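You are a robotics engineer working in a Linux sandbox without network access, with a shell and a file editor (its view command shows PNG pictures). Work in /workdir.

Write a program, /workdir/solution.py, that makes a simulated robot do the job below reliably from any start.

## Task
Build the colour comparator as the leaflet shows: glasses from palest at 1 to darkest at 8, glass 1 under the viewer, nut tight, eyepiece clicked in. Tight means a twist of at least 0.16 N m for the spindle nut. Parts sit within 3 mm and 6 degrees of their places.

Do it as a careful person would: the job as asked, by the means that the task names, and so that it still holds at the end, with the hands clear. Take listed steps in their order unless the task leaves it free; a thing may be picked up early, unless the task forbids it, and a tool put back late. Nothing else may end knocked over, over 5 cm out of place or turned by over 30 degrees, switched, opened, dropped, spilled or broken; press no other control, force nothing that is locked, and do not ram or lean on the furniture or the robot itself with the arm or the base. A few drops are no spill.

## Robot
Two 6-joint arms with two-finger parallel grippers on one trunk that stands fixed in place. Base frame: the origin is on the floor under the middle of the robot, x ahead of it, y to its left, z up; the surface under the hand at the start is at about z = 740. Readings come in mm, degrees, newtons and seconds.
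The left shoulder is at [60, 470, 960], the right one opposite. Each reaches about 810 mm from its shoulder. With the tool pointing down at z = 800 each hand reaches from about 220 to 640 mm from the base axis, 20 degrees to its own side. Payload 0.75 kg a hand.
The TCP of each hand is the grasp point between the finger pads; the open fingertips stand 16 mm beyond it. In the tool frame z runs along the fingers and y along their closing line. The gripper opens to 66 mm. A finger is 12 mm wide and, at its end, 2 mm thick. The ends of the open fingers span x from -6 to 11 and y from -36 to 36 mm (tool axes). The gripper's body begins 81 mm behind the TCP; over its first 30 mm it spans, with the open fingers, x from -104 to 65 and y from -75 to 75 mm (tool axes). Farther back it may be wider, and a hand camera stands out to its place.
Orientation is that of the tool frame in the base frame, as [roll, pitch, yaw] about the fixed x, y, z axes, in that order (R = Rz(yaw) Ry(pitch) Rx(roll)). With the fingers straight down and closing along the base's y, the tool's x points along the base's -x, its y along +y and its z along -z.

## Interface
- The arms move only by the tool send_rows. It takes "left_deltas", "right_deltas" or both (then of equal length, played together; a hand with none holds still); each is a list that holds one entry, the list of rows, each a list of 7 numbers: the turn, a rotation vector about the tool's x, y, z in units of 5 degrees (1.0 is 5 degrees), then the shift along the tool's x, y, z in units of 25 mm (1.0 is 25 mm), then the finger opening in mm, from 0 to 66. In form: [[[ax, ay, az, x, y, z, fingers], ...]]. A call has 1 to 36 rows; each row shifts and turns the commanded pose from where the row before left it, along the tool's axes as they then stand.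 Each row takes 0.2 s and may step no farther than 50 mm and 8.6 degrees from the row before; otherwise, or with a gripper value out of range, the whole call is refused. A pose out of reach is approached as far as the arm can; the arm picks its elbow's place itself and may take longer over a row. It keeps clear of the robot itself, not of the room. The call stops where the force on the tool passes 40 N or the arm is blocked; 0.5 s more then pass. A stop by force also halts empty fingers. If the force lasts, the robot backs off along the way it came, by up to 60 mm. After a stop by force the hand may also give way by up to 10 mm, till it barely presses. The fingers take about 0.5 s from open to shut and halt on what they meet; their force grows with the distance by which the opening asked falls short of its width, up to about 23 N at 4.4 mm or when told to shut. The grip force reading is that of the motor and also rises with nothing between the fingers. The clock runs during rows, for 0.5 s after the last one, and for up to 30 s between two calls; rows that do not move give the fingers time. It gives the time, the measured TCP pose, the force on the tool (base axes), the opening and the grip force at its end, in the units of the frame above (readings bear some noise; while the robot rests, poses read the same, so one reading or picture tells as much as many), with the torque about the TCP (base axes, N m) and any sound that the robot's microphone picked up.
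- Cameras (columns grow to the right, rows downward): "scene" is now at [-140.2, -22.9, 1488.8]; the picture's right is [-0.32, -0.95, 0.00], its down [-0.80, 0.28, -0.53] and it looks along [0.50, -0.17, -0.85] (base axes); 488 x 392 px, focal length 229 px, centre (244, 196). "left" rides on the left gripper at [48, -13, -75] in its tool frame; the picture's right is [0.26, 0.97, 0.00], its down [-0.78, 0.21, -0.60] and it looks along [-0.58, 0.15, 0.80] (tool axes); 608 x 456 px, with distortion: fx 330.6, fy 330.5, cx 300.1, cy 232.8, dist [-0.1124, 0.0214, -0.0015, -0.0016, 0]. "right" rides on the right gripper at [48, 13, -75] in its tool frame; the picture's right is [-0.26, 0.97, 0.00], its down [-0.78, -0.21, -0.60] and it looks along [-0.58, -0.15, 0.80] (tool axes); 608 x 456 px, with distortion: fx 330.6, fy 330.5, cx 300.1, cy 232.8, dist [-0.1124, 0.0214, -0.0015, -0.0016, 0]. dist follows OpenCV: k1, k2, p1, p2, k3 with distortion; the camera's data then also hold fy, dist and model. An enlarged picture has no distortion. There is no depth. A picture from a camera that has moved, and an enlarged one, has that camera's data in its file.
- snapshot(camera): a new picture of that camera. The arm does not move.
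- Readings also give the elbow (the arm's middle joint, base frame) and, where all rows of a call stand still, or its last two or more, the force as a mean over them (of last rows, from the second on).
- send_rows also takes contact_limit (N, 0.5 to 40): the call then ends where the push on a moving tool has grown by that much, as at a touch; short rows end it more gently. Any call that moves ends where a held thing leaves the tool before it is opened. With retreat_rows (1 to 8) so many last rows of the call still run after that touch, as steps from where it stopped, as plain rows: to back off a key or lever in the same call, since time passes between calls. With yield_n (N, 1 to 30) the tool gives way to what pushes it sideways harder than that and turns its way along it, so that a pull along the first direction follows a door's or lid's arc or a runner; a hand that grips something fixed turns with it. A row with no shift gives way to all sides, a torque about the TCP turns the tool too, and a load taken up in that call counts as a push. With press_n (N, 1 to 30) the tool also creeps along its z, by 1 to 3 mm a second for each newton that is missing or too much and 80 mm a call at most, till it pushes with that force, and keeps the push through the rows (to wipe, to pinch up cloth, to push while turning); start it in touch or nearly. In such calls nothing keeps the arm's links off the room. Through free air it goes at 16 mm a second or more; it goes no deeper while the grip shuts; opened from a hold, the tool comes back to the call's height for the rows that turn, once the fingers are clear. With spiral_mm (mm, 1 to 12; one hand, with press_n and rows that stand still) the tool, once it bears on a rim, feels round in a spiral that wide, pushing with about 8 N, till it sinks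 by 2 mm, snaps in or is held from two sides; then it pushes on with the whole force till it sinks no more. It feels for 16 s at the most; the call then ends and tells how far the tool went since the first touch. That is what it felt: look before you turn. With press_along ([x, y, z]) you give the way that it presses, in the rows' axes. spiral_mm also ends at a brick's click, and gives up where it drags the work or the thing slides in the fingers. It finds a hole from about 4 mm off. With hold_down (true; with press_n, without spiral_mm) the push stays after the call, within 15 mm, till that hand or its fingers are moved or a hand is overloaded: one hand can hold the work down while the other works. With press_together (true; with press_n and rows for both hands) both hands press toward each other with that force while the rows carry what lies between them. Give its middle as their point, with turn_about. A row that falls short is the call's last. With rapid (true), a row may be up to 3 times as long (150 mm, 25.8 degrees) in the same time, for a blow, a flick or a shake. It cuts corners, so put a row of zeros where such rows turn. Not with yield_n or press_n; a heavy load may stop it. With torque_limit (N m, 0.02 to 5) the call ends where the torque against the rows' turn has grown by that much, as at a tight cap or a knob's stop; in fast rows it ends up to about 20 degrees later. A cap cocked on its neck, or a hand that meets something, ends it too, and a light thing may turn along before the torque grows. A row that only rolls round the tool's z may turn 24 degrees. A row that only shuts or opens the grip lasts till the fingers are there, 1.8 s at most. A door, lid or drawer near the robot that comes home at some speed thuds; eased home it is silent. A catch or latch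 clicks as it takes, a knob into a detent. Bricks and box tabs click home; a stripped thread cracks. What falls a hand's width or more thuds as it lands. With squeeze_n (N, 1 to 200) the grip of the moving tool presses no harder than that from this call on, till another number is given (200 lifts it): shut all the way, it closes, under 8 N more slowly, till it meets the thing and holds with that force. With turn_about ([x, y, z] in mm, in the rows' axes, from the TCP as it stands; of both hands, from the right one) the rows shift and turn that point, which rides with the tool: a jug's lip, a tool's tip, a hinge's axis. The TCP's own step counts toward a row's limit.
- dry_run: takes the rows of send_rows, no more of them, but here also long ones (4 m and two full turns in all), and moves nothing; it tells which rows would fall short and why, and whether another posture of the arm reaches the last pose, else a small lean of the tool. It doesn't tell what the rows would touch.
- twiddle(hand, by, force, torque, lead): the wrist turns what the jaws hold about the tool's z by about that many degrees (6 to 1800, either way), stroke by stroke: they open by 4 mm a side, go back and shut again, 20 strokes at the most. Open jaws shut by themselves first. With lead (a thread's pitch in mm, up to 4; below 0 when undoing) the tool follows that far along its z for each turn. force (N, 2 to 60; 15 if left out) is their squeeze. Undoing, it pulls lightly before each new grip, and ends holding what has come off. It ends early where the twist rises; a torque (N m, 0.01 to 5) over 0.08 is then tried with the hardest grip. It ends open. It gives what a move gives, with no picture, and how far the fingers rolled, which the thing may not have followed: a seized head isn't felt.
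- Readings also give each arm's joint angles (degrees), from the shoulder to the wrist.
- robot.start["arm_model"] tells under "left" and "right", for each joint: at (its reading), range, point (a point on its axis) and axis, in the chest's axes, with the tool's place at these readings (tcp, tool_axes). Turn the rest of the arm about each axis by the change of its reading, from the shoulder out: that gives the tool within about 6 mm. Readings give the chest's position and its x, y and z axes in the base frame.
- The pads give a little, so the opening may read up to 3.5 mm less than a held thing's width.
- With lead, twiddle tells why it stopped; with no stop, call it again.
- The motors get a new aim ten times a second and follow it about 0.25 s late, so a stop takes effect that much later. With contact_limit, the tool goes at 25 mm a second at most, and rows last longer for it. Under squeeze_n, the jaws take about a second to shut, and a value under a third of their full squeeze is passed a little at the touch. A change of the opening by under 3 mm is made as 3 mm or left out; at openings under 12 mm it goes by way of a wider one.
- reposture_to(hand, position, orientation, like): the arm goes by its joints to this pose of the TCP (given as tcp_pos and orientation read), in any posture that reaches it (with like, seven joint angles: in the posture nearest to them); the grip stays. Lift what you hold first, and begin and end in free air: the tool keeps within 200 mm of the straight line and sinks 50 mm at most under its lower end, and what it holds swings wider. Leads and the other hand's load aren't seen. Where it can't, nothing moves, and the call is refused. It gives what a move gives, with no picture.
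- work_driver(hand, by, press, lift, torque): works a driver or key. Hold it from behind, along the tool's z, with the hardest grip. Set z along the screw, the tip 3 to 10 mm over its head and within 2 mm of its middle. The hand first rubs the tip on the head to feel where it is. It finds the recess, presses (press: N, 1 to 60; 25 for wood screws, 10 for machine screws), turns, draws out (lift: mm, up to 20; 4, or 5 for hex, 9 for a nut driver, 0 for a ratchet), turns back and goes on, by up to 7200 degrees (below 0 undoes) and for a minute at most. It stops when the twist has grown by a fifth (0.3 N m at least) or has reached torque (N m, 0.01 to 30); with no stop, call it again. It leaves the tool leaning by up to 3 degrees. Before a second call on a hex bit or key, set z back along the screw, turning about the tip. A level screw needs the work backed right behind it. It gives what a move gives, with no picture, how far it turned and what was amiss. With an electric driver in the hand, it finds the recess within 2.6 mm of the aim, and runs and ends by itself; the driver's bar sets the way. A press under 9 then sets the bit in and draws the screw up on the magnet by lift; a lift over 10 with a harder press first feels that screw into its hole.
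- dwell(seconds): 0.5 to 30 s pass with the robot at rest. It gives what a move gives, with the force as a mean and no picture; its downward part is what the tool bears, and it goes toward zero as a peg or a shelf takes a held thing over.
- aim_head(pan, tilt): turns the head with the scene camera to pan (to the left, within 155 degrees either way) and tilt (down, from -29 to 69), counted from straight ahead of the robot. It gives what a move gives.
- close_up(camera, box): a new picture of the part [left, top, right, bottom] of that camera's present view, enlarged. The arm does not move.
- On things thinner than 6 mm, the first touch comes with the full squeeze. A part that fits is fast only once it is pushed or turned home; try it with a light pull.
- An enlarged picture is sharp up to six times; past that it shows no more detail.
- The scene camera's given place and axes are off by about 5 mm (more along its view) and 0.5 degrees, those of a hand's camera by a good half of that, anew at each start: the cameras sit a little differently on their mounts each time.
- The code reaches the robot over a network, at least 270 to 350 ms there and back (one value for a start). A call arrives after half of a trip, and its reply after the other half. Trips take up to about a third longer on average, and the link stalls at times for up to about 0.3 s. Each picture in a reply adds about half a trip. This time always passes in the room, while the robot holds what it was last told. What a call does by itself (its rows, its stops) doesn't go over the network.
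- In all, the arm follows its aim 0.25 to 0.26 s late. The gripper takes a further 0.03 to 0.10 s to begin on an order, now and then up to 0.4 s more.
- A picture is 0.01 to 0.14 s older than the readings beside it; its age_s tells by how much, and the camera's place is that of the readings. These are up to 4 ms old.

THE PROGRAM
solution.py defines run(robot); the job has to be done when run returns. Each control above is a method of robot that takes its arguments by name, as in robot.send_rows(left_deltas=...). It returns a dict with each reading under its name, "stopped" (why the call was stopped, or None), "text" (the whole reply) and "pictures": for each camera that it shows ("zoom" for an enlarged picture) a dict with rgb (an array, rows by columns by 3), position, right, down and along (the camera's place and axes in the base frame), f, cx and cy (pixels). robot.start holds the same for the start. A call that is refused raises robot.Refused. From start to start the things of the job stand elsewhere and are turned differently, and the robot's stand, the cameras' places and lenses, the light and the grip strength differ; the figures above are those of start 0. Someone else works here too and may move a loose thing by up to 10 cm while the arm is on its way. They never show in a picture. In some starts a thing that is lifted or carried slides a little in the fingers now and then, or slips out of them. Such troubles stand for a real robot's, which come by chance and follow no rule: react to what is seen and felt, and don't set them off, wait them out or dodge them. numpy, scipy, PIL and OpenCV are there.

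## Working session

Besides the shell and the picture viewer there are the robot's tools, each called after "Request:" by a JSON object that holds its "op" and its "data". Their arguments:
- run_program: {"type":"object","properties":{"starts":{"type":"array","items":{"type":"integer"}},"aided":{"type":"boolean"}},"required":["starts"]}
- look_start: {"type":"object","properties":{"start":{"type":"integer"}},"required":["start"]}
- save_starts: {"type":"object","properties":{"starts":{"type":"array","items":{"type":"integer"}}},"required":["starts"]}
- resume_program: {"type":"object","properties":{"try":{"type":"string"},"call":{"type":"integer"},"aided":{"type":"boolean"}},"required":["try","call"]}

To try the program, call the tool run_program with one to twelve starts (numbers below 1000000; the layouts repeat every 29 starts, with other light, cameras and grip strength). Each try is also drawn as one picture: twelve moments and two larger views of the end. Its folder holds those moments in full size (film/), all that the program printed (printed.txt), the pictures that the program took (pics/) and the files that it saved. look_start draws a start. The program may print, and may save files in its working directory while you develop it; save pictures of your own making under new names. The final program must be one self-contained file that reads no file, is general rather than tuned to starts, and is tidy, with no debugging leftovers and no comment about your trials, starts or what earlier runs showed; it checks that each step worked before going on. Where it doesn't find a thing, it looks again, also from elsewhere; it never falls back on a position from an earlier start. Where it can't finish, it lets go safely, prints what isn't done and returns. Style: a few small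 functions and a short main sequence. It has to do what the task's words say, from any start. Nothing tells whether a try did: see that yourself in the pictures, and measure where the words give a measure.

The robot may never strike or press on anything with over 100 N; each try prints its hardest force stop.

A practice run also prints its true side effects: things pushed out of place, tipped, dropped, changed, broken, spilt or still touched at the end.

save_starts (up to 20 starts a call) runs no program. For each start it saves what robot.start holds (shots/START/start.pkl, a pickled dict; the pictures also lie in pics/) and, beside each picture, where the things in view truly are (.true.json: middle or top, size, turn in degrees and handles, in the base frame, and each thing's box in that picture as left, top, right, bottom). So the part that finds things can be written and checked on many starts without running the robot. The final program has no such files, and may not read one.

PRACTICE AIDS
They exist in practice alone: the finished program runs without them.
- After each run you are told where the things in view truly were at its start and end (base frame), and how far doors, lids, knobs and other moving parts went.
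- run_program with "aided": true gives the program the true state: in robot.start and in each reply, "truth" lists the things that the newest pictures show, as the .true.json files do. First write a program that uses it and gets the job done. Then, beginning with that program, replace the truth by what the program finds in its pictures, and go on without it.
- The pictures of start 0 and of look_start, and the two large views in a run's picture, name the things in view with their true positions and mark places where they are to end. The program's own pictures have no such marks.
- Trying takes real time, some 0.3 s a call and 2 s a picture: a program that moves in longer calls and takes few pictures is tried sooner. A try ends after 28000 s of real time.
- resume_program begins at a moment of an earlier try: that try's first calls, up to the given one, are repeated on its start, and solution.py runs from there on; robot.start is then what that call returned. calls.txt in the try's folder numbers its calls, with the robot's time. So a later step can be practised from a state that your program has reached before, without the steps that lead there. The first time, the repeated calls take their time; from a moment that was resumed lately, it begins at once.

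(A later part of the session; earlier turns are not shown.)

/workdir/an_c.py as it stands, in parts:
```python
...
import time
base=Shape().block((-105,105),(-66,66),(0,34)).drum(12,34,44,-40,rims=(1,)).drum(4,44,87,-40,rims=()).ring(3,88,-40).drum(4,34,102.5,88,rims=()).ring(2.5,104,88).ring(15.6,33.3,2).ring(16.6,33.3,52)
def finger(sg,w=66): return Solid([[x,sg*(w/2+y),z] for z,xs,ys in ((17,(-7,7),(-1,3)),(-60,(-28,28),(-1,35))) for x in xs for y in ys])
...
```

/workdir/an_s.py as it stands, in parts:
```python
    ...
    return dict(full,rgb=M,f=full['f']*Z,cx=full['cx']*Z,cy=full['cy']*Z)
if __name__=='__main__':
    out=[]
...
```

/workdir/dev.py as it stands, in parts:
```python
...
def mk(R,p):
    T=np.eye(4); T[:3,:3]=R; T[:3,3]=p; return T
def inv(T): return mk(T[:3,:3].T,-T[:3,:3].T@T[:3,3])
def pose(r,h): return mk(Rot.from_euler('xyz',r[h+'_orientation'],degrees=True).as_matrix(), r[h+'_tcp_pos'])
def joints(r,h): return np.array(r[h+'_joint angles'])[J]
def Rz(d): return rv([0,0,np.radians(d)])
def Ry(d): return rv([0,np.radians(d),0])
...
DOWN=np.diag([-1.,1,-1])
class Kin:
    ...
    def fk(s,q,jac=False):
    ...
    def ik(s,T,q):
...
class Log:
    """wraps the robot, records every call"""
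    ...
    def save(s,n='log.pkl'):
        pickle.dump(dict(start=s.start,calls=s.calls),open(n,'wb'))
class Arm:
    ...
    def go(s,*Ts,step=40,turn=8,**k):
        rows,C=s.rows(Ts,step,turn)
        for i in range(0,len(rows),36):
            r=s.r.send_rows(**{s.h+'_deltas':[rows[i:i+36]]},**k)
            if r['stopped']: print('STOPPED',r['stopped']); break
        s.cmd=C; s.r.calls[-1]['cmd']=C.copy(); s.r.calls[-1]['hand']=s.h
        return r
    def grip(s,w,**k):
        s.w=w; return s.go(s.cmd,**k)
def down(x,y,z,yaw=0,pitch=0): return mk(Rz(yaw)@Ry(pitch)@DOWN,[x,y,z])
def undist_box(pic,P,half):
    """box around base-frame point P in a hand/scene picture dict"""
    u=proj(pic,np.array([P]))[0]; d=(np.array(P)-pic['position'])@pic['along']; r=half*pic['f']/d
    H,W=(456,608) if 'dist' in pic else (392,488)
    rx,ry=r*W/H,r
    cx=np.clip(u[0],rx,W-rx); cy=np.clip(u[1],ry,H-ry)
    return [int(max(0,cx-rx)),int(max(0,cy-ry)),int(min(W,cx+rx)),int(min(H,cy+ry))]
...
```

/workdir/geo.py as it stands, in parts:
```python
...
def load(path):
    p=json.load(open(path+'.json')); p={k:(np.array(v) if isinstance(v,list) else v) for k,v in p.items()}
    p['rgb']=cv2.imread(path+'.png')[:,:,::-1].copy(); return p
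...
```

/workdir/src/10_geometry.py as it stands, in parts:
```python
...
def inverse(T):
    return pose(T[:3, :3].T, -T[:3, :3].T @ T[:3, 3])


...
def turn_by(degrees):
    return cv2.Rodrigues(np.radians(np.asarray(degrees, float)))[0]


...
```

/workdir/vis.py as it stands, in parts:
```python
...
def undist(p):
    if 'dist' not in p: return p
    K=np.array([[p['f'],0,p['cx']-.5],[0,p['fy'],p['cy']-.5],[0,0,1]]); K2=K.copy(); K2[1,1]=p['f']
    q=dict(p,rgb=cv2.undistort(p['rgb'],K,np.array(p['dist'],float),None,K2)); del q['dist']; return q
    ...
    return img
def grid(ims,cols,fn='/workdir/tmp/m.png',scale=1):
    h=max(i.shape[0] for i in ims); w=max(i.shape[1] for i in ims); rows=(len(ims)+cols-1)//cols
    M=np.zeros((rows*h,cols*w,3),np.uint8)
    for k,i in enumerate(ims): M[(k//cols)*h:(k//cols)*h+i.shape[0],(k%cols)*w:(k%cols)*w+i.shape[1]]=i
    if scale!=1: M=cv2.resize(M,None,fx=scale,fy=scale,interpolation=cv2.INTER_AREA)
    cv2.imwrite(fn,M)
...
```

```bash
cd /workdir; sed -i 's/ring(15.6,33.3,2).ring(16.6,33.3,52)/ring(16.2,34,2).ring(17.2,34,52)/' an_c.py; python an_c.py > tmp/an_c.out; cat > an_k.py <<'E'
from vis import *
import dev
from scipy.optimize import least_squares
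D=pickle.load(open('tmp/calib.pkl','rb'))
res=[]
for s in range(12):
  for h in ('left','right'):
    ds=[d for d in D if d['s']==s and d['h']==h and d['note']=='view' and d['share']>.78]
    if len(ds)<5: continue
    k=dev.Kin(dict(arm_model=ds[0]['model']),h)
    qs=[k.ik(d['Tr'],d['q']) for d in ds]
    def f(x,prior=True):
        out=[]
        for d,q in zip(ds,qs):
            T=k.fk(q+x[:6])@d['M']@pose(turn_by(x[9:12]),x[6:9])
            # compare pose of the base as seen
            Bs=T@inverse(d['Tt']@d['M'])@d['B']
            out.append(gap(Bs,d['B'])/[.7,.7,.7,.3,.3,.15])
        out=np.array(out)
        return np.r_[out.ravel(),x[:6]/4,x[6:9]/3,x[9:12]/.3] if prior else out*[.7,.7,.7,.3,.3,.15]
    r=least_squares(f,np.zeros(12),loss='soft_l1')
    e=f(r.x,False); res.append(e)
    print(s,h[0],len(ds),'off',r.x[:6].round(1),'cam',r.x[6:].round(1),'rms',np.sqrt((e**2).mean(0)).round(2))
print(np.sqrt((np.vstack(res)**2).mean(0)))
E
python an_k.py
```

```text
0 l 5 off [ 0.5  1.3 -1.7 -2.3  1.8 -2.4] cam [ 0.4  2.7  2.2  0.2 -0.1 -0. ] rms [0.3  0.45 0.31 0.07 0.15 0.06]
1 l 6 off [ 0.5  0.4  0.2 -1.9 -0.2 -2.5] cam [ 0.4  3.2 -1.8  0.3  0.1  0.1] rms [0.37 0.27 0.35 0.19 0.08 0.11]
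1 r 5 off [-0.4 -0.7  1.   1.4 -1.1  1.7] cam [ 0.5 -3.3  0.1 -0.1  0.2  0.1] rms [0.37 0.2  0.41 0.17 0.46 0.04]
3 r 5 off [ 0.3  0.7 -0.5 -1.5  0.9 -2.6] cam [-1.5  2.7  0.4  0.7 -0.1 -0.1] rms [0.77 0.92 1.34 0.16 0.25 0.2 ]
4 l 5 off [-0.7 -0.2 -0.2  2.4  0.2  0.2] cam [-0.3  2.8 -3.9  0.1  0.1  0. ] rms [0.75 0.46 0.67 0.16 0.3  0.06]
4 r 7 off [-0.4  0.2 -0.   1.   0.2 -5.7] cam [-1.4  3.4  2.2  0.1  0.1  0.1] rms [0.34 0.32 0.42 0.15 0.17 0.06]
5 l 7 off [ 0.9  0.6 -0.4 -1.4 -0.9  0.1] cam [ 0.7  5.1  0.6 -0.2  0.4  0.2] rms [0.57 0.31 0.39 0.07 0.12 0.12]
5 r 5 off [ 2.   1.  -0.7 -4.4 -0.4  5.6] cam [0.6 1.5 0.8 0.2 0.1 0.1] rms [0.39 0.1  0.32 0.1  0.2  0.1 ]
6 l 6 off [-1.3 -0.6  0.8  3.3  0.5  2.7] cam [ 4.1 -0.8 -0.8  0.5 -0.1 -0.1] rms [0.25 0.32 0.56 0.24 0.39 0.03]
6 r 5 off [-0.3  0.3 -0.1  0.1  0.3 -1.4] cam [-1.2  1.  -5.1  0.2 -0.  -0. ] rms [0.67 0.12 0.75 0.21 0.18 0.24]
7 l 6 off [ 0.8  1.1 -1.8 -3.4  2.7  1.4] cam [ 2.  -0.7 -3.5  0.4 -0.1 -0.1] rms [0.37 0.44 0.73 0.15 0.38 0.12]
7 r 5 off [-0.4 -0.1  0.1  0.9 -0.3  0.2] cam [ 4.6  1.5 -6.2  0.1  0.  -0. ] rms [0.66 0.19 0.71 0.18 0.25 0.08]
10 l 5 off [-0.1  1.4 -1.9 -0.6  2.5  0.1] cam [-4.3  2.1  0.1  0.4 -0.3 -0.2] rms [0.5  0.49 0.36 0.15 0.15 0.06]
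10 r 7 off [-1.7 -0.1  0.7  3.6  0.6  0.8] cam [-1.6  4.3 -0.1  0.2 -0.1 -0. ] rms [0.33 0.34 0.53 0.21 0.17 0.16]
11 l 6 off [ 0.4 -0.2  0.4 -0.8 -1.2 -0.3] cam [ 1.4  1.6  2.1 -0.1  0.1  0. ] rms [0.22 0.19 0.32 0.1  0.12 0.06]
[0.48 0.39 0.59 0.16 0.25 0.11]
```

```bash
cd /workdir
python - <<'E'
import json,glob,numpy as np
S={'L':np.array([60,470]),'R':np.array([60,-470])}
f=sorted(glob.glob('shots/0/pics/*scene*.true.json')+glob.glob('shots/0/*scene*.true.json'))
t=json.load(open(f[0])); print(f, type(t)); 
for x in (t if isinstance(t,list) else t['things']): print(x)
E
ls runs/005_start0 runs/005_start0/film
```

```text
['shots/0/pics/000_scene.true.json'] <class 'dict'>
{'name': 'comparator base', 'centre': [475.0, -150.0, 792.0], 'size': [210.0, 132.0, 104.0], 'yaw': -91.0, 'tilt': 0, 'foot_top_z': [740.0, 844.0], 'box': [194, 138, 253, 179]}
{'name': 'daylight filter', 'centre': [561.0, -309.0, 746.0], 'size': [30.0, 30.0, 13.0], 'yaw': -147.0, 'tilt': 0, 'foot_top_z': [740.0, 753.0], 'box': [249, 134, 256, 140]}
{'name': 'colour wheel', 'centre': [576.0, 189.0, 750.0], 'size': [118.0, 116.0, 19.0], 'yaw': -11.0, 'tilt': 0, 'foot_top_z': [740.0, 759.0], 'box': [124, 152, 153, 175]}
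{'name': 'white glass standard', 'centre': [420.0, 84.0, 747.0], 'size': [20.0, 20.0, 14.0], 'yaw': -101.0, 'tilt': 0, 'foot_top_z': [740.0, 754.0]}
{'name': 'cream glass standard', 'centre': [395.0, 131.0, 747.0], 'size': [20.0, 20.0, 14.0], 'yaw': 144.0, 'tilt': 0, 'foot_top_z': [740.0, 754.0]}
{'name': 'yellow glass standard', 'centre': [347.0, 207.0, 747.0], 'size': [20.0, 20.0, 14.0], 'yaw': 98.0, 'tilt': 0, 'foot_top_z': [740.0, 754.0], 'box': [136, 207, 143, 214]}
{'name': 'gold glass standard', 'centre': [548.0, 89.0, 747.0], 'size': [20.0, 20.0, 14.0], 'yaw': -7.0, 'tilt': 0, 'foot_top_z': [740.0, 754.0]}
{'name': 'orange glass standard', 'centre': [311.0, 265.0, 747.0], 'size': [20.0, 20.0, 14.0], 'yaw': -155.0, 'tilt': 0, 'foot_top_z': [740.0, 754.0], 'box': [120, 221, 127, 227]}
{'name': 'red glass standard', 'centre': [423.0, 31.0, 747.0], 'size': [20.0, 20.0, 14.0], 'yaw': 32.0, 'tilt': 0, 'foot_top_z': [740.0, 754.0]}
{'name': 'brown glass standard', 'centre': [340.0, -21.0, 747.0], 'size': [20.0, 20.0, 14.0], 'yaw': -164.0, 'tilt': 0, 'foot_top_z': [740.0, 754.0], 'box': [198, 191, 204, 198]}
{'name': 'black glass standard', 'centre': [413.0, 264.0, 747.0], 'size': [20.0, 20.0, 14.0], 'yaw': -106.0, 'tilt': 0, 'foot_top_z': [740.0, 754.0], 'box': [118, 197, 125, 203]}
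{'name': 'wheel cover', 'centre': [515.0, -495.0, 748.0], 'size': [112.0, 112.0, 16.0], 'yaw': 86.0, 'tilt': 0, 'foot_top_z': [740.0, 756.0], 'box': [282, 126, 307, 144]}
{'name': 'sample cell', 'centre': [319.0, -115.0, 777.0], 'size': [33.0, 33.0, 75.0], 'yaw': 134.0, 'tilt': 0, 'foot_top_z': [740.0, 815.0], 'box': [221, 178, 231, 196]}
{'name': 'light shield', 'centre': [533.0, -390.0, 775.0], 'size': [41.0, 41.0, 70.0], 'yaw': 163.0, 'tilt': 0, 'foot_top_z': [740.0, 810.0], 'box': [267, 123, 278, 141]}
{'name': 'prism viewer', 'centre': [358.0, -400.0, 753.0], 'size': [111.0, 52.0, 26.0], 'yaw': 91.0, 'tilt': 0, 'foot_top_z': [740.0, 766.0], 'box': [275, 155, 306, 175]}
{'name': 'spindle nut', 'centre': [350.0, -236.0, 748.0], 'size': [28.0, 28.0, 15.0], 'yaw': -151.0, 'tilt': 0, 'foot_top_z': [740.0, 755.0], 'box': [250, 173, 257, 181]}
runs/005_start0:
calls.txt
film
film.png
log.pkl
pics
printed.txt
solution.py

runs/005_start0/film:
00_0s.png
01_7s.png
02_7s.png
03_12s.png
04_12s.png
05_18s.png
06_18s.png
07_23s.png
08_23s.png
09_29s.png
10_29s.png
11_33s.png
```

```bash
cd /workdir; cat > an_l.py <<'E'
import json,glob,numpy as np,cv2
S={'L':np.array([60,470]),'R':np.array([60,-470])}
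ims=[]
col=dict(white=(255,255,255),cream=(200,240,255),yellow=(0,255,255),gold=(0,190,230),orange=(0,130,255),red=(0,0,220),brown=(30,60,110),black=(0,0,0))
def layout(s):
    th={}
    for f in glob.glob(f'shots/{s}/pics/*.true.json'):
        for x in json.load(open(f))['things']: th[x['name']]=x
    return th
if __name__=='__main__':
  for s in range(20):
    th=layout(s); k=.36
    im=np.full((int(560*k),int(1300*k),3),150,np.uint8)
    P=lambda p:(int((650-p[1])*k),int((760-p[0])*k))
    for h in S:
        for r in (590,660): cv2.circle(im,P(S[h]),int(r*k),(110,110,110) if r>600 else (0,110,0),1)
    for n,x in th.items():
        c=np.array(x['centre'][:2]); a=np.radians(x['yaw']); R=np.array([[np.cos(a),-np.sin(a)],[np.sin(a),np.cos(a)]])
        if n in('comparator base','prism viewer'):
            pts=[P(c+R@(np.array(x['size'][:2])/2*v)) for v in ((1,1),(1,-1),(-1,-1),(-1,1))]
            cv2.polylines(im,[np.array(pts)],True,(0,0,0) if 'base' in n else (160,160,0),1)
            if 'base' in n:
                cv2.circle(im,P(c+R@[-40,0]),int(58*k),(0,0,0),1); cv2.circle(im,P(c+R@[88,0]),2,(0,0,255),-1)
        elif 'glass' in n: cv2.circle(im,P(c),4,col[n.split()[0]],-1)
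        elif x['size'][0]<130:
            cv2.circle(im,P(c),int(x['size'][0]/2*k),(255,0,0),1); cv2.putText(im,n.split()[-1][:2],P(c),0,.35,(0,0,0))
    cv2.putText(im,str(s),(3,15),0,.5,(0,0,0)); cv2.rectangle(im,(0,0),im.shape[1::-1],(0,0,0)); ims.append(im)
    far={n.split()[0] if 'glass' in n else n.split()[-1]:int(min(np.linalg.norm(np.array(x['centre'][:2])-S[h]) for h in S)) for n,x in th.items()}
    print(s,{n:r for n,r in far.items() if r>590})
  cv2.imwrite('tmp/m.png',np.vstack([np.hstack(ims[i:i+4]) for i in range(0,20,4)]))
E
python an_l.py
```

```text
0 {'gold': 619}
1 {'base': 598, 'leaflet': 801}
2 {'base': 631, 'wheel': 687, 'white': 619}
3 {'base': 626, 'cream': 619}
4 {'filter': 709, 'cell': 610}
5 {'cream': 631, 'red': 711, 'shield': 639}
6 {'cream': 596, 'gold': 671, 'brown': 697}
7 {'red': 670, 'black': 687}
8 {'wheel': 693, 'white': 662, 'cream': 632, 'yellow': 637}
9 {'base': 650, 'cover': 616}
10 {'base': 601, 'gold': 700, 'black': 719, 'shield': 696}
11 {'black': 624}
12 {'base': 602, 'cream': 692, 'gold': 620}
13 {'base': 674, 'cell': 621}
14 {'wheel': 593, 'white': 637}
15 {'filter': 704, 'white': 654, 'gold': 658, 'cover': 592}
16 {'base': 624, 'gold': 602}
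17 {'base': 658, 'cover': 623}
18 {'base': 619, 'orange': 638}
19 {'wheel': 610, 'red': 680}
```

View /workdir/tmp/m.png

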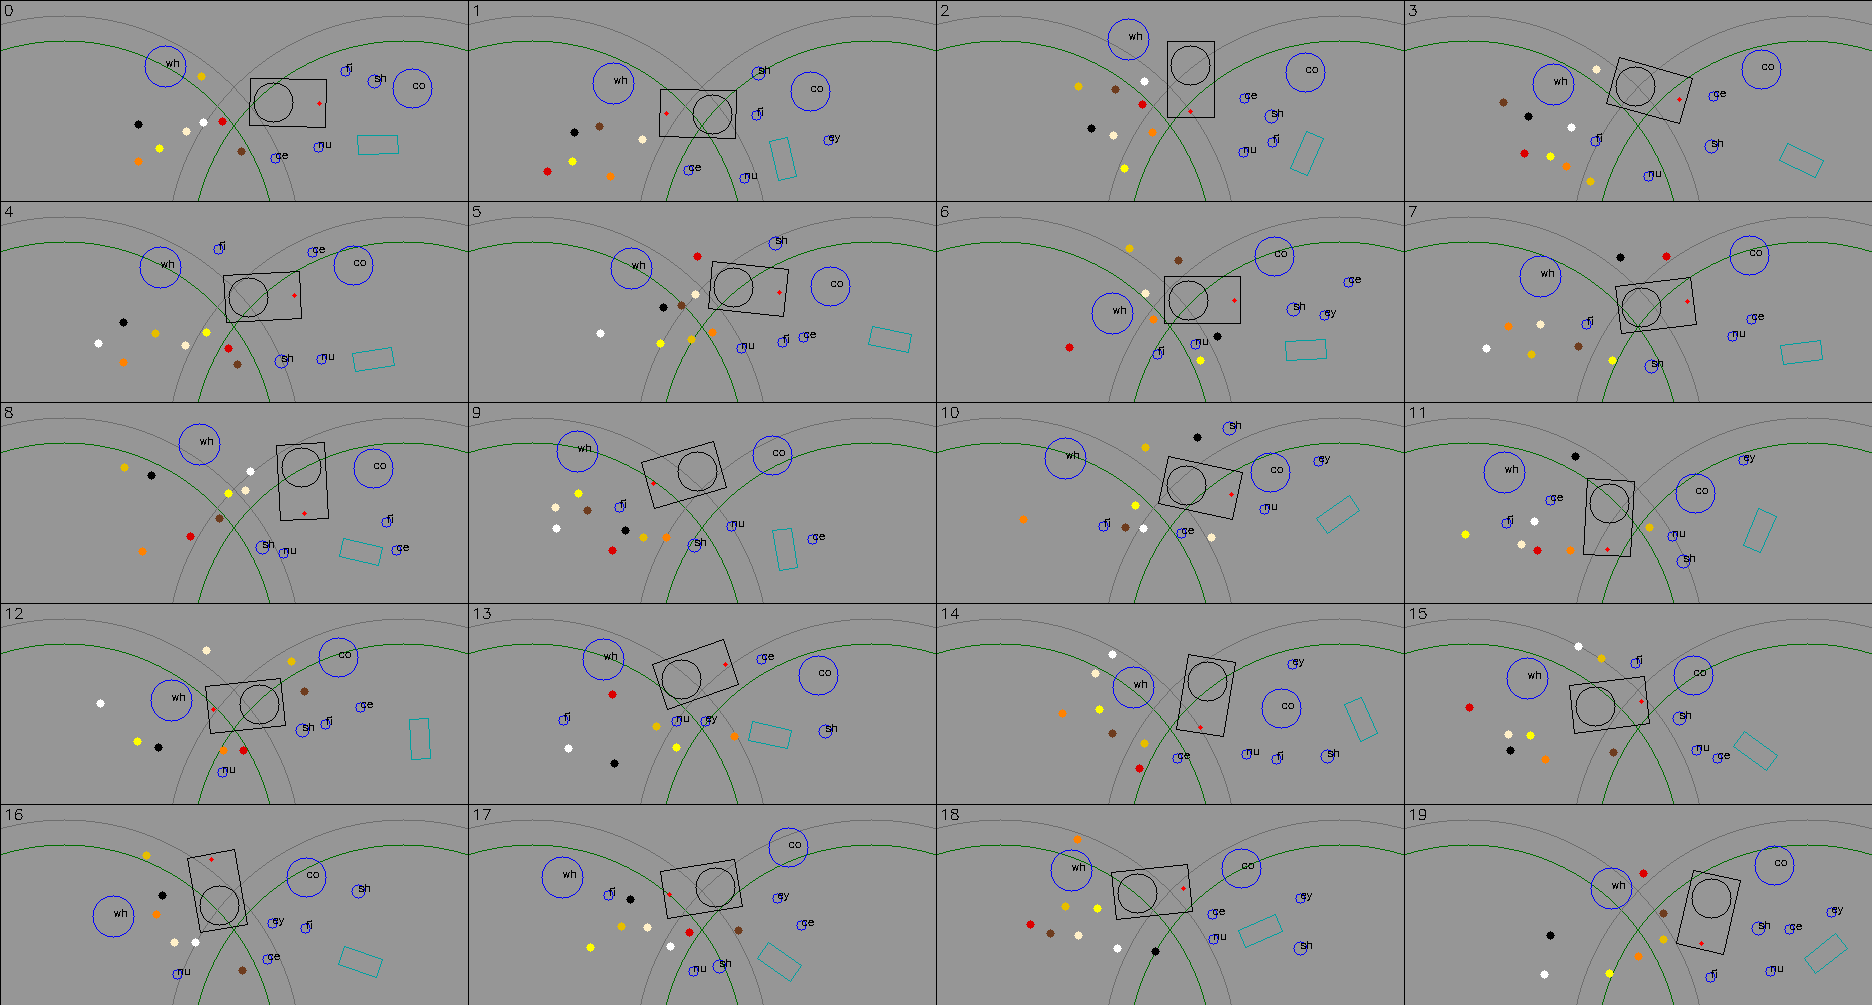

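View /workdir/runs/005_start0/film.png

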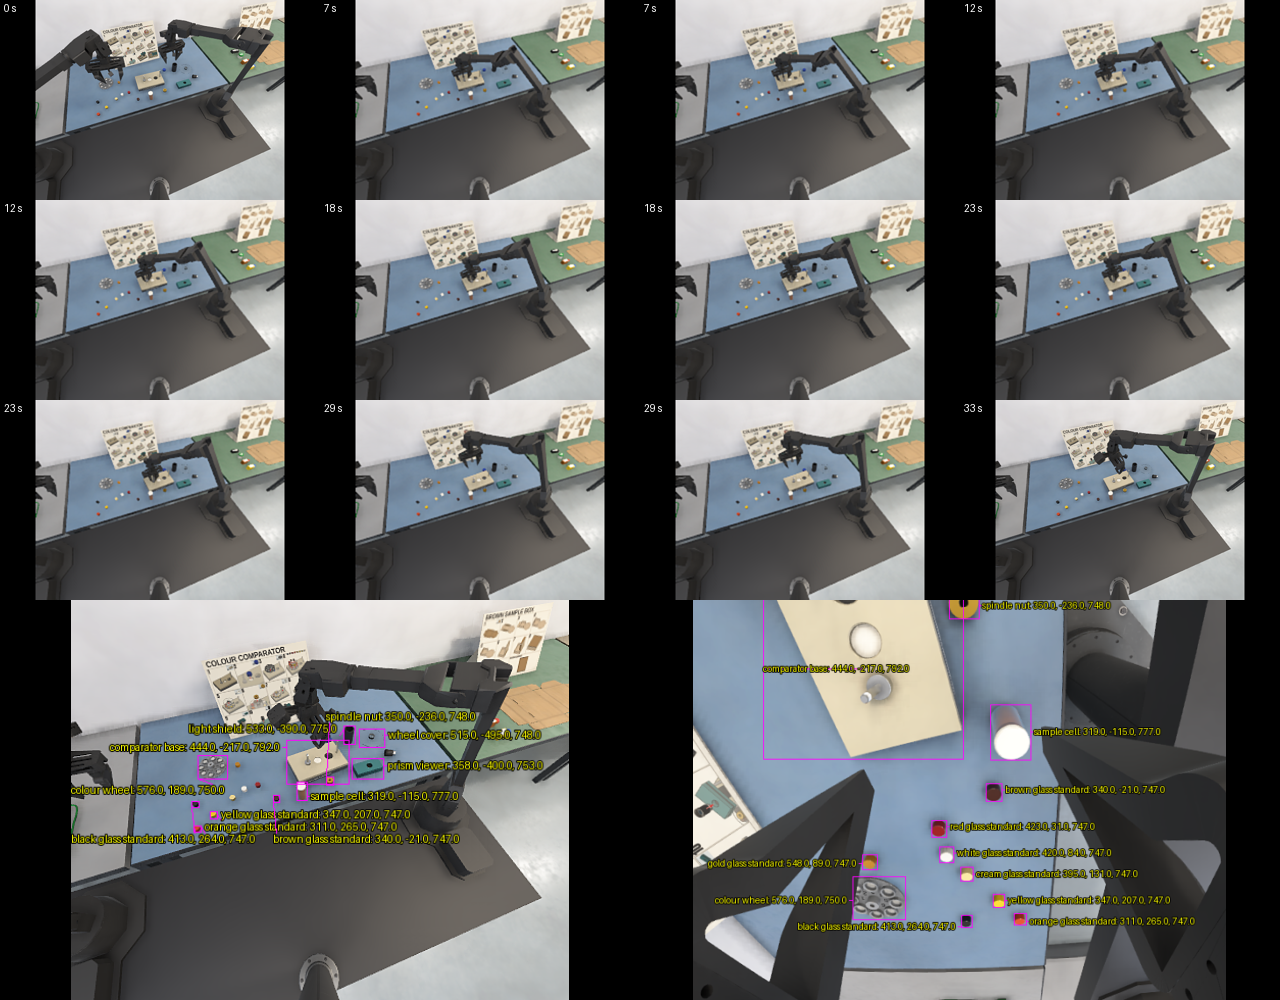

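```bash
cd /workdir; cat > solution.py <<'E'
import sys; sys.path.insert(0,'/workdir')
from dev import *
def run(robot):
    R=Log(robot); L=Arm(R,'left'); A=Arm(R,'right')
    try:
        A.go(down(330,-470,1000))
        L.go(down(400,400,880))
        R.note='own'
        for w in (66,40,20,0):
            L.grip(w); R.snapshot(camera='left'); R.close_up(camera='left',box=[130,170,470,425])
        L.grip(30)
        # the right camera looks at the left gripper
        M=inv(pose(R.start,'right'))[:3,:3]@np.array(R.start['pictures']['right']['along'])
        L.go(down(330,60,1000))
        A.go(mk(Rz(90)@Ry(-54)@DOWN,[330,-110,1010]))
        R.note='other'
        for yaw in (0,90,45):
            L.go(down(330,60,1000,yaw)); R.snapshot(camera='right')
        L.grip(66); L.go(down(330,60,1000,90)); R.snapshot(camera='right')
        L.go(down(330,60,1000,0)); R.snapshot(camera='right')
    finally:
        R.save()
E
python - <<'E'
from dev import *
import pickle
st=pickle.load(open('shots/0/start.pkl','rb'))
k=Kin(st,'right'); T=mk(Rz(90)@Ry(-54)@DOWN,[330,-110,1010]); q=k.ik(T,joints(st,'right')); print(q,k.fk(q)[:3,3]); print(T[:3,:3]@[-.58,-.15,.8], T@[48,13,-75,1])
E
```

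```text
[ 36.3    1.11 114.83  63.86  46.54 -93.24] [ 330. -110. 1010.]
[ 0.15  0.99 -0.  ] [ 317.   -198.89 1015.25    1.  ]
```

Request:
{"op": "run_program", "data": {"starts": [0]}}

```text
start 0: the program ran to its end; ended at 36 s after 28 calls; force stops 0; side effects: none; picture: runs/009_start0/film.png
truly, at the start (base frame, mm): comparator base middle [475.0, -150.0, 792.0], turned -91.0 degrees; daylight filter middle [561.0, -309.0, 746.0], turned -147.0 degrees; colour wheel middle [576.0, 189.0, 750.0], turned -11.0 degrees; white glass standard middle [420.0, 84.0, 747.0], turned -101.0 degrees; cream glass standard middle [395.0, 131.0, 747.0], turned 144.0 degrees; yellow glass standard middle [347.0, 207.0, 747.0], turned 98.0 degrees; gold glass standard middle [548.0, 89.0, 747.0], turned -7.0 degrees; orange glass standard middle [311.0, 265.0, 747.0], turned -155.0 degrees; red glass standard middle [423.0, 31.0, 747.0], turned 32.0 degrees; brown glass standard middle [340.0, -21.0, 747.0], turned -164.0 degrees; black glass standard middle [413.0, 264.0, 747.0], turned -106.0 degrees; wheel cover middle [515.0, -495.0, 748.0], turned 86.0 degrees; sample cell middle [319.0, -115.0, 777.0], turned 134.0 degrees; light shield middle [533.0, -390.0, 775.0], turned 163.0 degrees; prism viewer middle [358.0, -400.0, 753.0], turned 91.0 degrees; spindle nut middle [350.0, -236.0, 748.0], turned -151.0 degrees
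truly, at the end (base frame, mm): comparator base middle [475.0, -150.0, 792.0], turned -91.0 degrees; colour wheel middle [576.0, 189.0, 750.0], turned -11.0 degrees; white glass standard middle [420.0, 84.0, 747.0], turned -101.0 degrees; cream glass standard middle [395.0, 131.0, 747.0], turned 144.0 degrees; yellow glass standard middle [347.0, 207.0, 747.0], turned 98.0 degrees; gold glass standard middle [548.0, 89.0, 747.0], turned -7.0 degrees; orange glass standard middle [311.0, 265.0, 747.0], turned -155.0 degrees; brown glass standard middle [340.0, -21.0, 747.0], turned -164.0 degrees; black glass standard middle [413.0, 264.0, 747.0], turned -106.0 degrees; wheel cover middle [515.0, -495.0, 748.0], turned 86.0 degrees; sample cell middle [319.0, -115.0, 777.0], turned 134.0 degrees; light shield middle [533.0, -390.0, 775.0], turned 163.0 degrees; prism viewer middle [358.0, -400.0, 753.0], turned 91.0 degrees; spindle nut middle [350.0, -236.0, 748.0], turned -151.0 degrees; eyepiece middle [398.0, -523.0, 754.0], turned -110.0 degrees
```

```bash
cd /workdir; cat > tmp/a.py <<'E'
from vis import *
D=pickle.load(open('runs/009_start0/log.pkl','rb'))
ims=[]
for c in D['calls']:
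    if c['name'] in('snapshot','close_up'):
        p=undist(list(c['reply']['pictures'].values())[0]); ims.append(p['rgb'][:,:,::-1]); 
grid([ims[i] for i in (0,3,7,8,9,10,11,12,4)],3)
E
PYTHONPATH=. python tmp/a.py
```

```text
Traceback (most recent call last):
  File "/workdir/tmp/a.py", line 1, in <module>
    from vis import *
  File "/workdir/vis.py", line 4, in <module>
    for _f in sorted(glob.glob('/workdir/src/*.py')): exec(compile(open(_f).read(),_f,'exec'),_ns)
                                                      ~~~~^^^^^^^^^^^^^^^^^^^^^^^^^^^^^^^^^^^^^^^^
  File "/workdir/src/00_head.py", line 4, in <module>
    import cv2
ModuleNotFoundError: No module named 'cv2'
```

View /workdir/tmp/m.png

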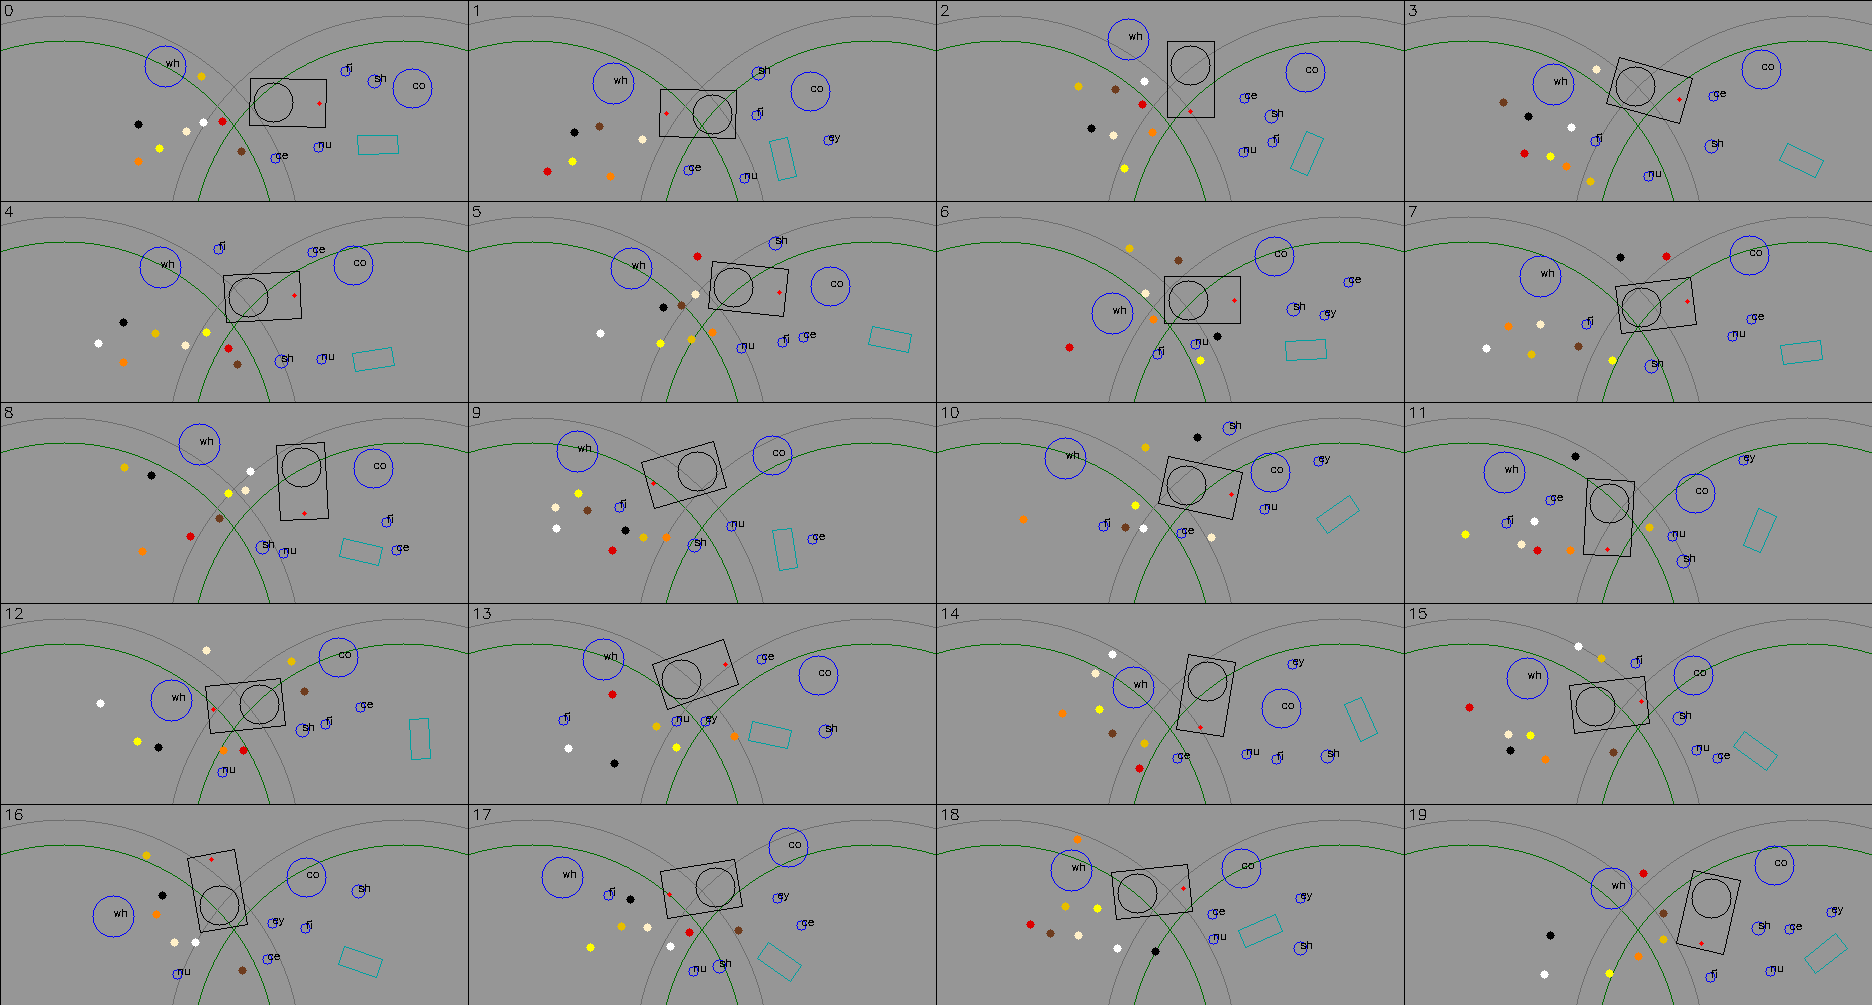

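```bash
cd /workdir; python - < tmp/a.py
```

```text
(no output)
```

View /workdir/tmp/m.png

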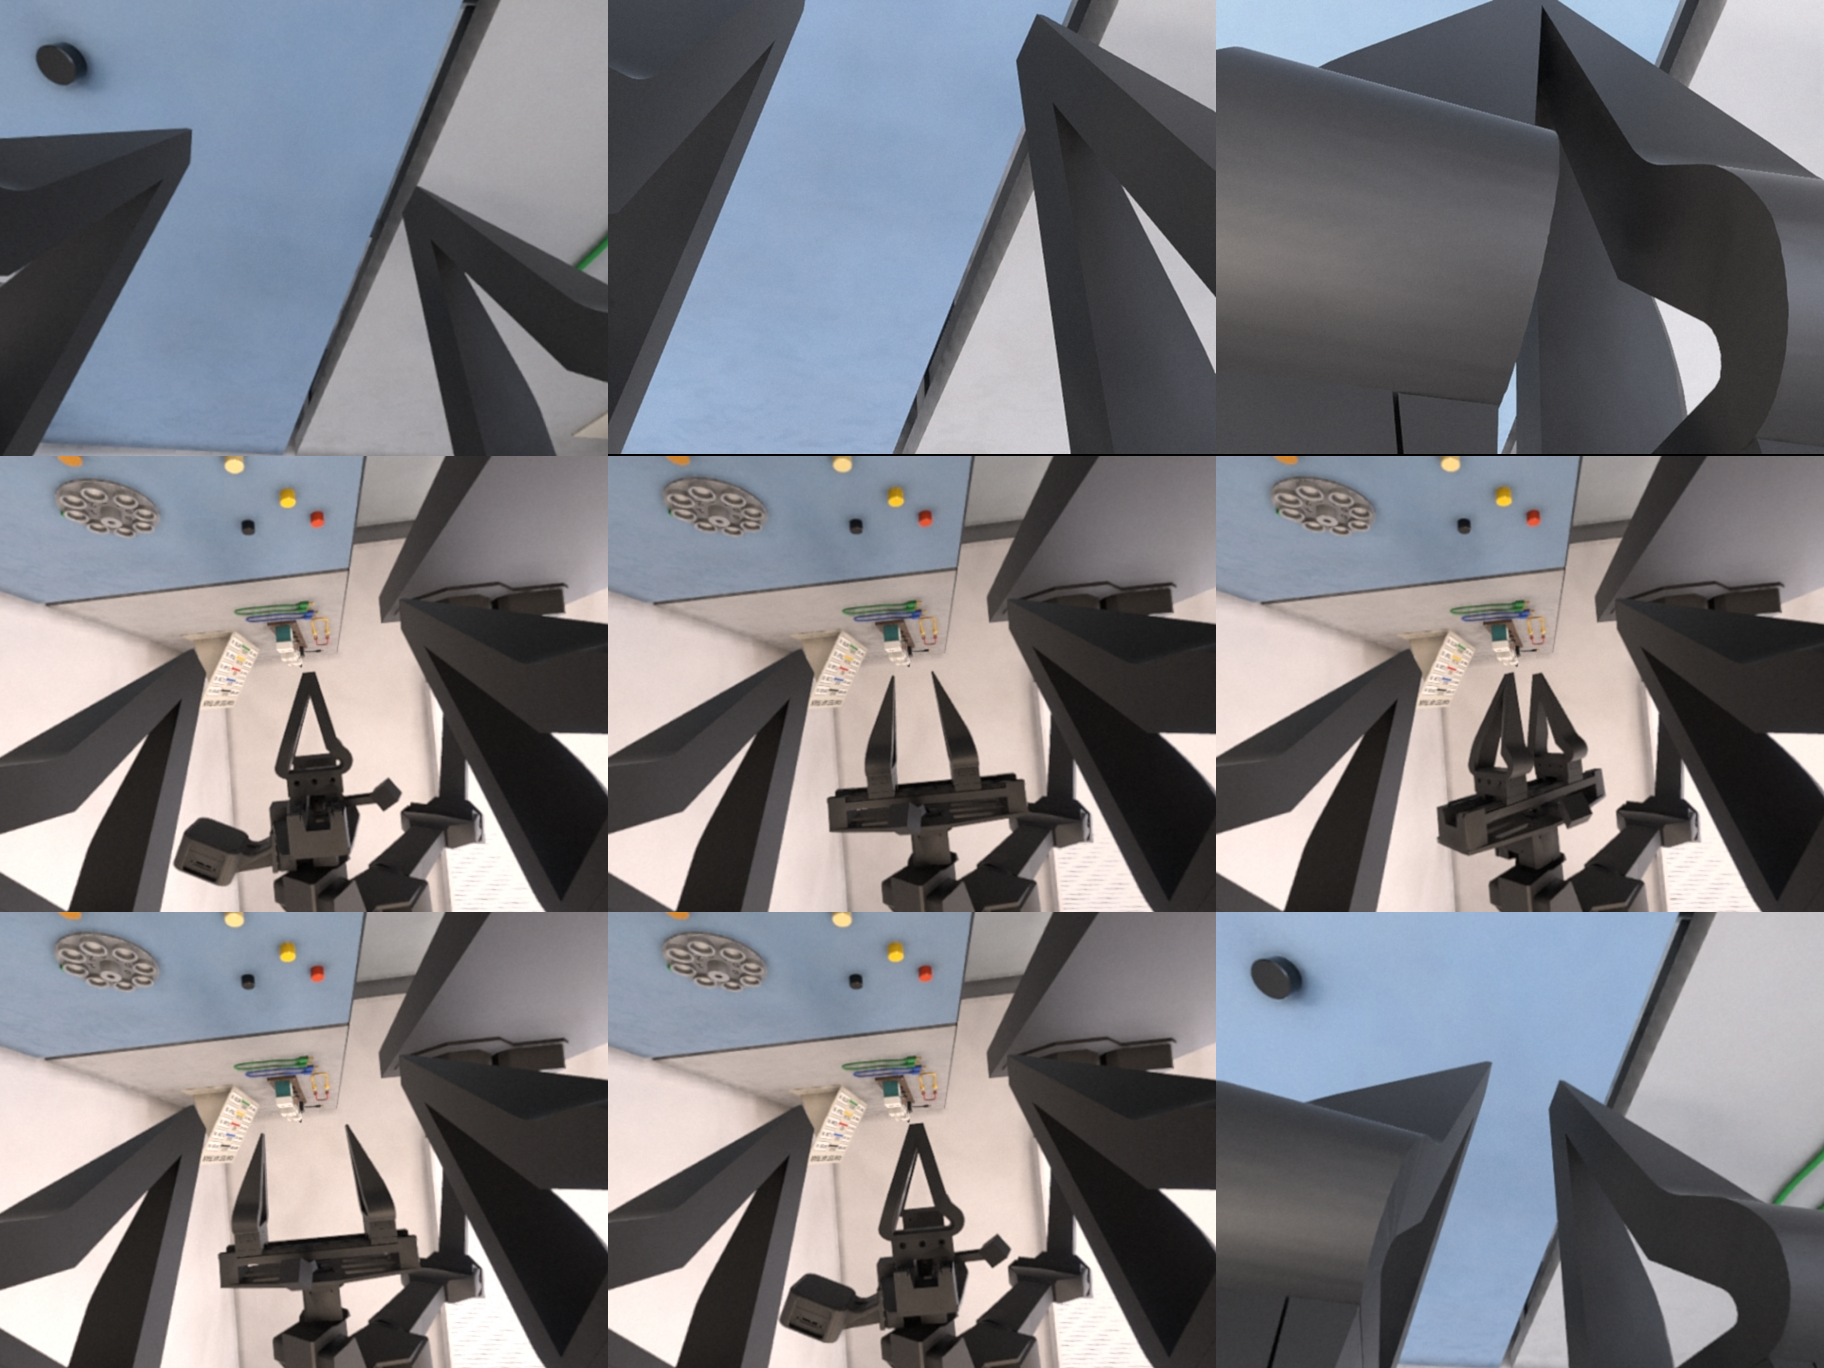

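```bash
cd /workdir; cat > solution.py <<'E'
import sys; sys.path.insert(0,'/workdir')
from dev import *
def run(robot):
    R=Log(robot); L=Arm(R,'left'); A=Arm(R,'right')
    try:
        A.go(down(480,-420,900))
        L.go(down(450,380,880))
        R.note='own'
        for w in (66,45,30,20):
            for a in (L,A):
                a.grip(w); r=R.snapshot(camera=a.h); p=r['pictures'][a.h]
                for sg in (1,-1):
                    R.close_up(camera=a.h,box=undist_box(p,(a.T@[2,sg*w/2,10,1])[:3],16))
        L.grip(30); A.grip(66)
        L.go(down(330,60,1000))
        A.go(mk(Rz(90)@Ry(-54)@DOWN,[330,-110,975]))
        R.note='other'
        for yaw in (-8,82):
            L.go(down(330,60,1000,yaw)); p=R.snapshot(camera='right')['pictures']['right']
            R.close_up(camera='right',box=undist_box(p,(L.T@[0,0,-25,1])[:3],55))
            R.close_up(camera='right',box=undist_box(p,(L.T@[0,0,-70,1])[:3],100))
    finally:
        R.save()
E
```

```text
(no output)
```

Request:
{"op": "run_program", "data": {"starts": [0]}}

```text
start 0: the program ran to its end; ended at 41 s after 46 calls; force stops 0; side effects: none; picture: runs/010_start0/film.png
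truly, at the start (base frame, mm): comparator base middle [475.0, -150.0, 792.0], turned -91.0 degrees; daylight filter middle [561.0, -309.0, 746.0], turned -147.0 degrees; colour wheel middle [576.0, 189.0, 750.0], turned -11.0 degrees; white glass standard middle [420.0, 84.0, 747.0], turned -101.0 degrees; cream glass standard middle [395.0, 131.0, 747.0], turned 144.0 degrees; yellow glass standard middle [347.0, 207.0, 747.0], turned 98.0 degrees; gold glass standard middle [548.0, 89.0, 747.0], turned -7.0 degrees; orange glass standard middle [311.0, 265.0, 747.0], turned -155.0 degrees; red glass standard middle [423.0, 31.0, 747.0], turned 32.0 degrees; brown glass standard middle [340.0, -21.0, 747.0], turned -164.0 degrees; black glass standard middle [413.0, 264.0, 747.0], turned -106.0 degrees; wheel cover middle [515.0, -495.0, 748.0], turned 86.0 degrees; sample cell middle [319.0, -115.0, 777.0], turned 134.0 degrees; light shield middle [533.0, -390.0, 775.0], turned 163.0 degrees; prism viewer middle [358.0, -400.0, 753.0], turned 91.0 degrees; spindle nut middle [350.0, -236.0, 748.0], turned -151.0 degrees
truly, at the end (base frame, mm): comparator base middle [475.0, -150.0, 792.0], turned -91.0 degrees; colour wheel middle [576.0, 189.0, 750.0], turned -11.0 degrees; white glass standard middle [420.0, 84.0, 747.0], turned -101.0 degrees; cream glass standard middle [395.0, 131.0, 747.0], turned 144.0 degrees; yellow glass standard middle [347.0, 207.0, 747.0], turned 98.0 degrees; gold glass standard middle [548.0, 89.0, 747.0], turned -7.0 degrees; orange glass standard middle [311.0, 265.0, 747.0], turned -155.0 degrees; red glass standard middle [423.0, 31.0, 747.0], turned 32.0 degrees; brown glass standard middle [340.0, -21.0, 747.0],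 turned -164.0 degrees; black glass standard middle [413.0, 264.0, 747.0], turned -106.0 degrees; wheel cover middle [515.0, -495.0, 748.0], turned 86.0 degrees; sample cell middle [319.0, -115.0, 777.0], turned 134.0 degrees; light shield middle [533.0, -390.0, 775.0], turned 163.0 degrees; prism viewer middle [358.0, -400.0, 753.0], turned 91.0 degrees; spindle nut middle [350.0, -236.0, 748.0], turned -151.0 degrees; eyepiece middle [398.0, -523.0, 754.0], turned -110.0 degrees
```

```bash
cd /workdir; cat > tmp/a.py <<'E'
from vis import *
D=pickle.load(open('runs/010_start0/log.pkl','rb'))
ims=[]
for c in D['calls']:
    if c['name'] in('close_up',):
        p=undist(list(c['reply']['pictures'].values())[0]); ims.append((255*(p['rgb'][:,:,::-1]/255)**.6).astype(np.uint8)); 
grid([ims[i] for i in (0,1,2,3,12,13,14,15,16,18,17,19)],4,scale=.8)
E
python - < tmp/a.py
```

```text
(no output)
```

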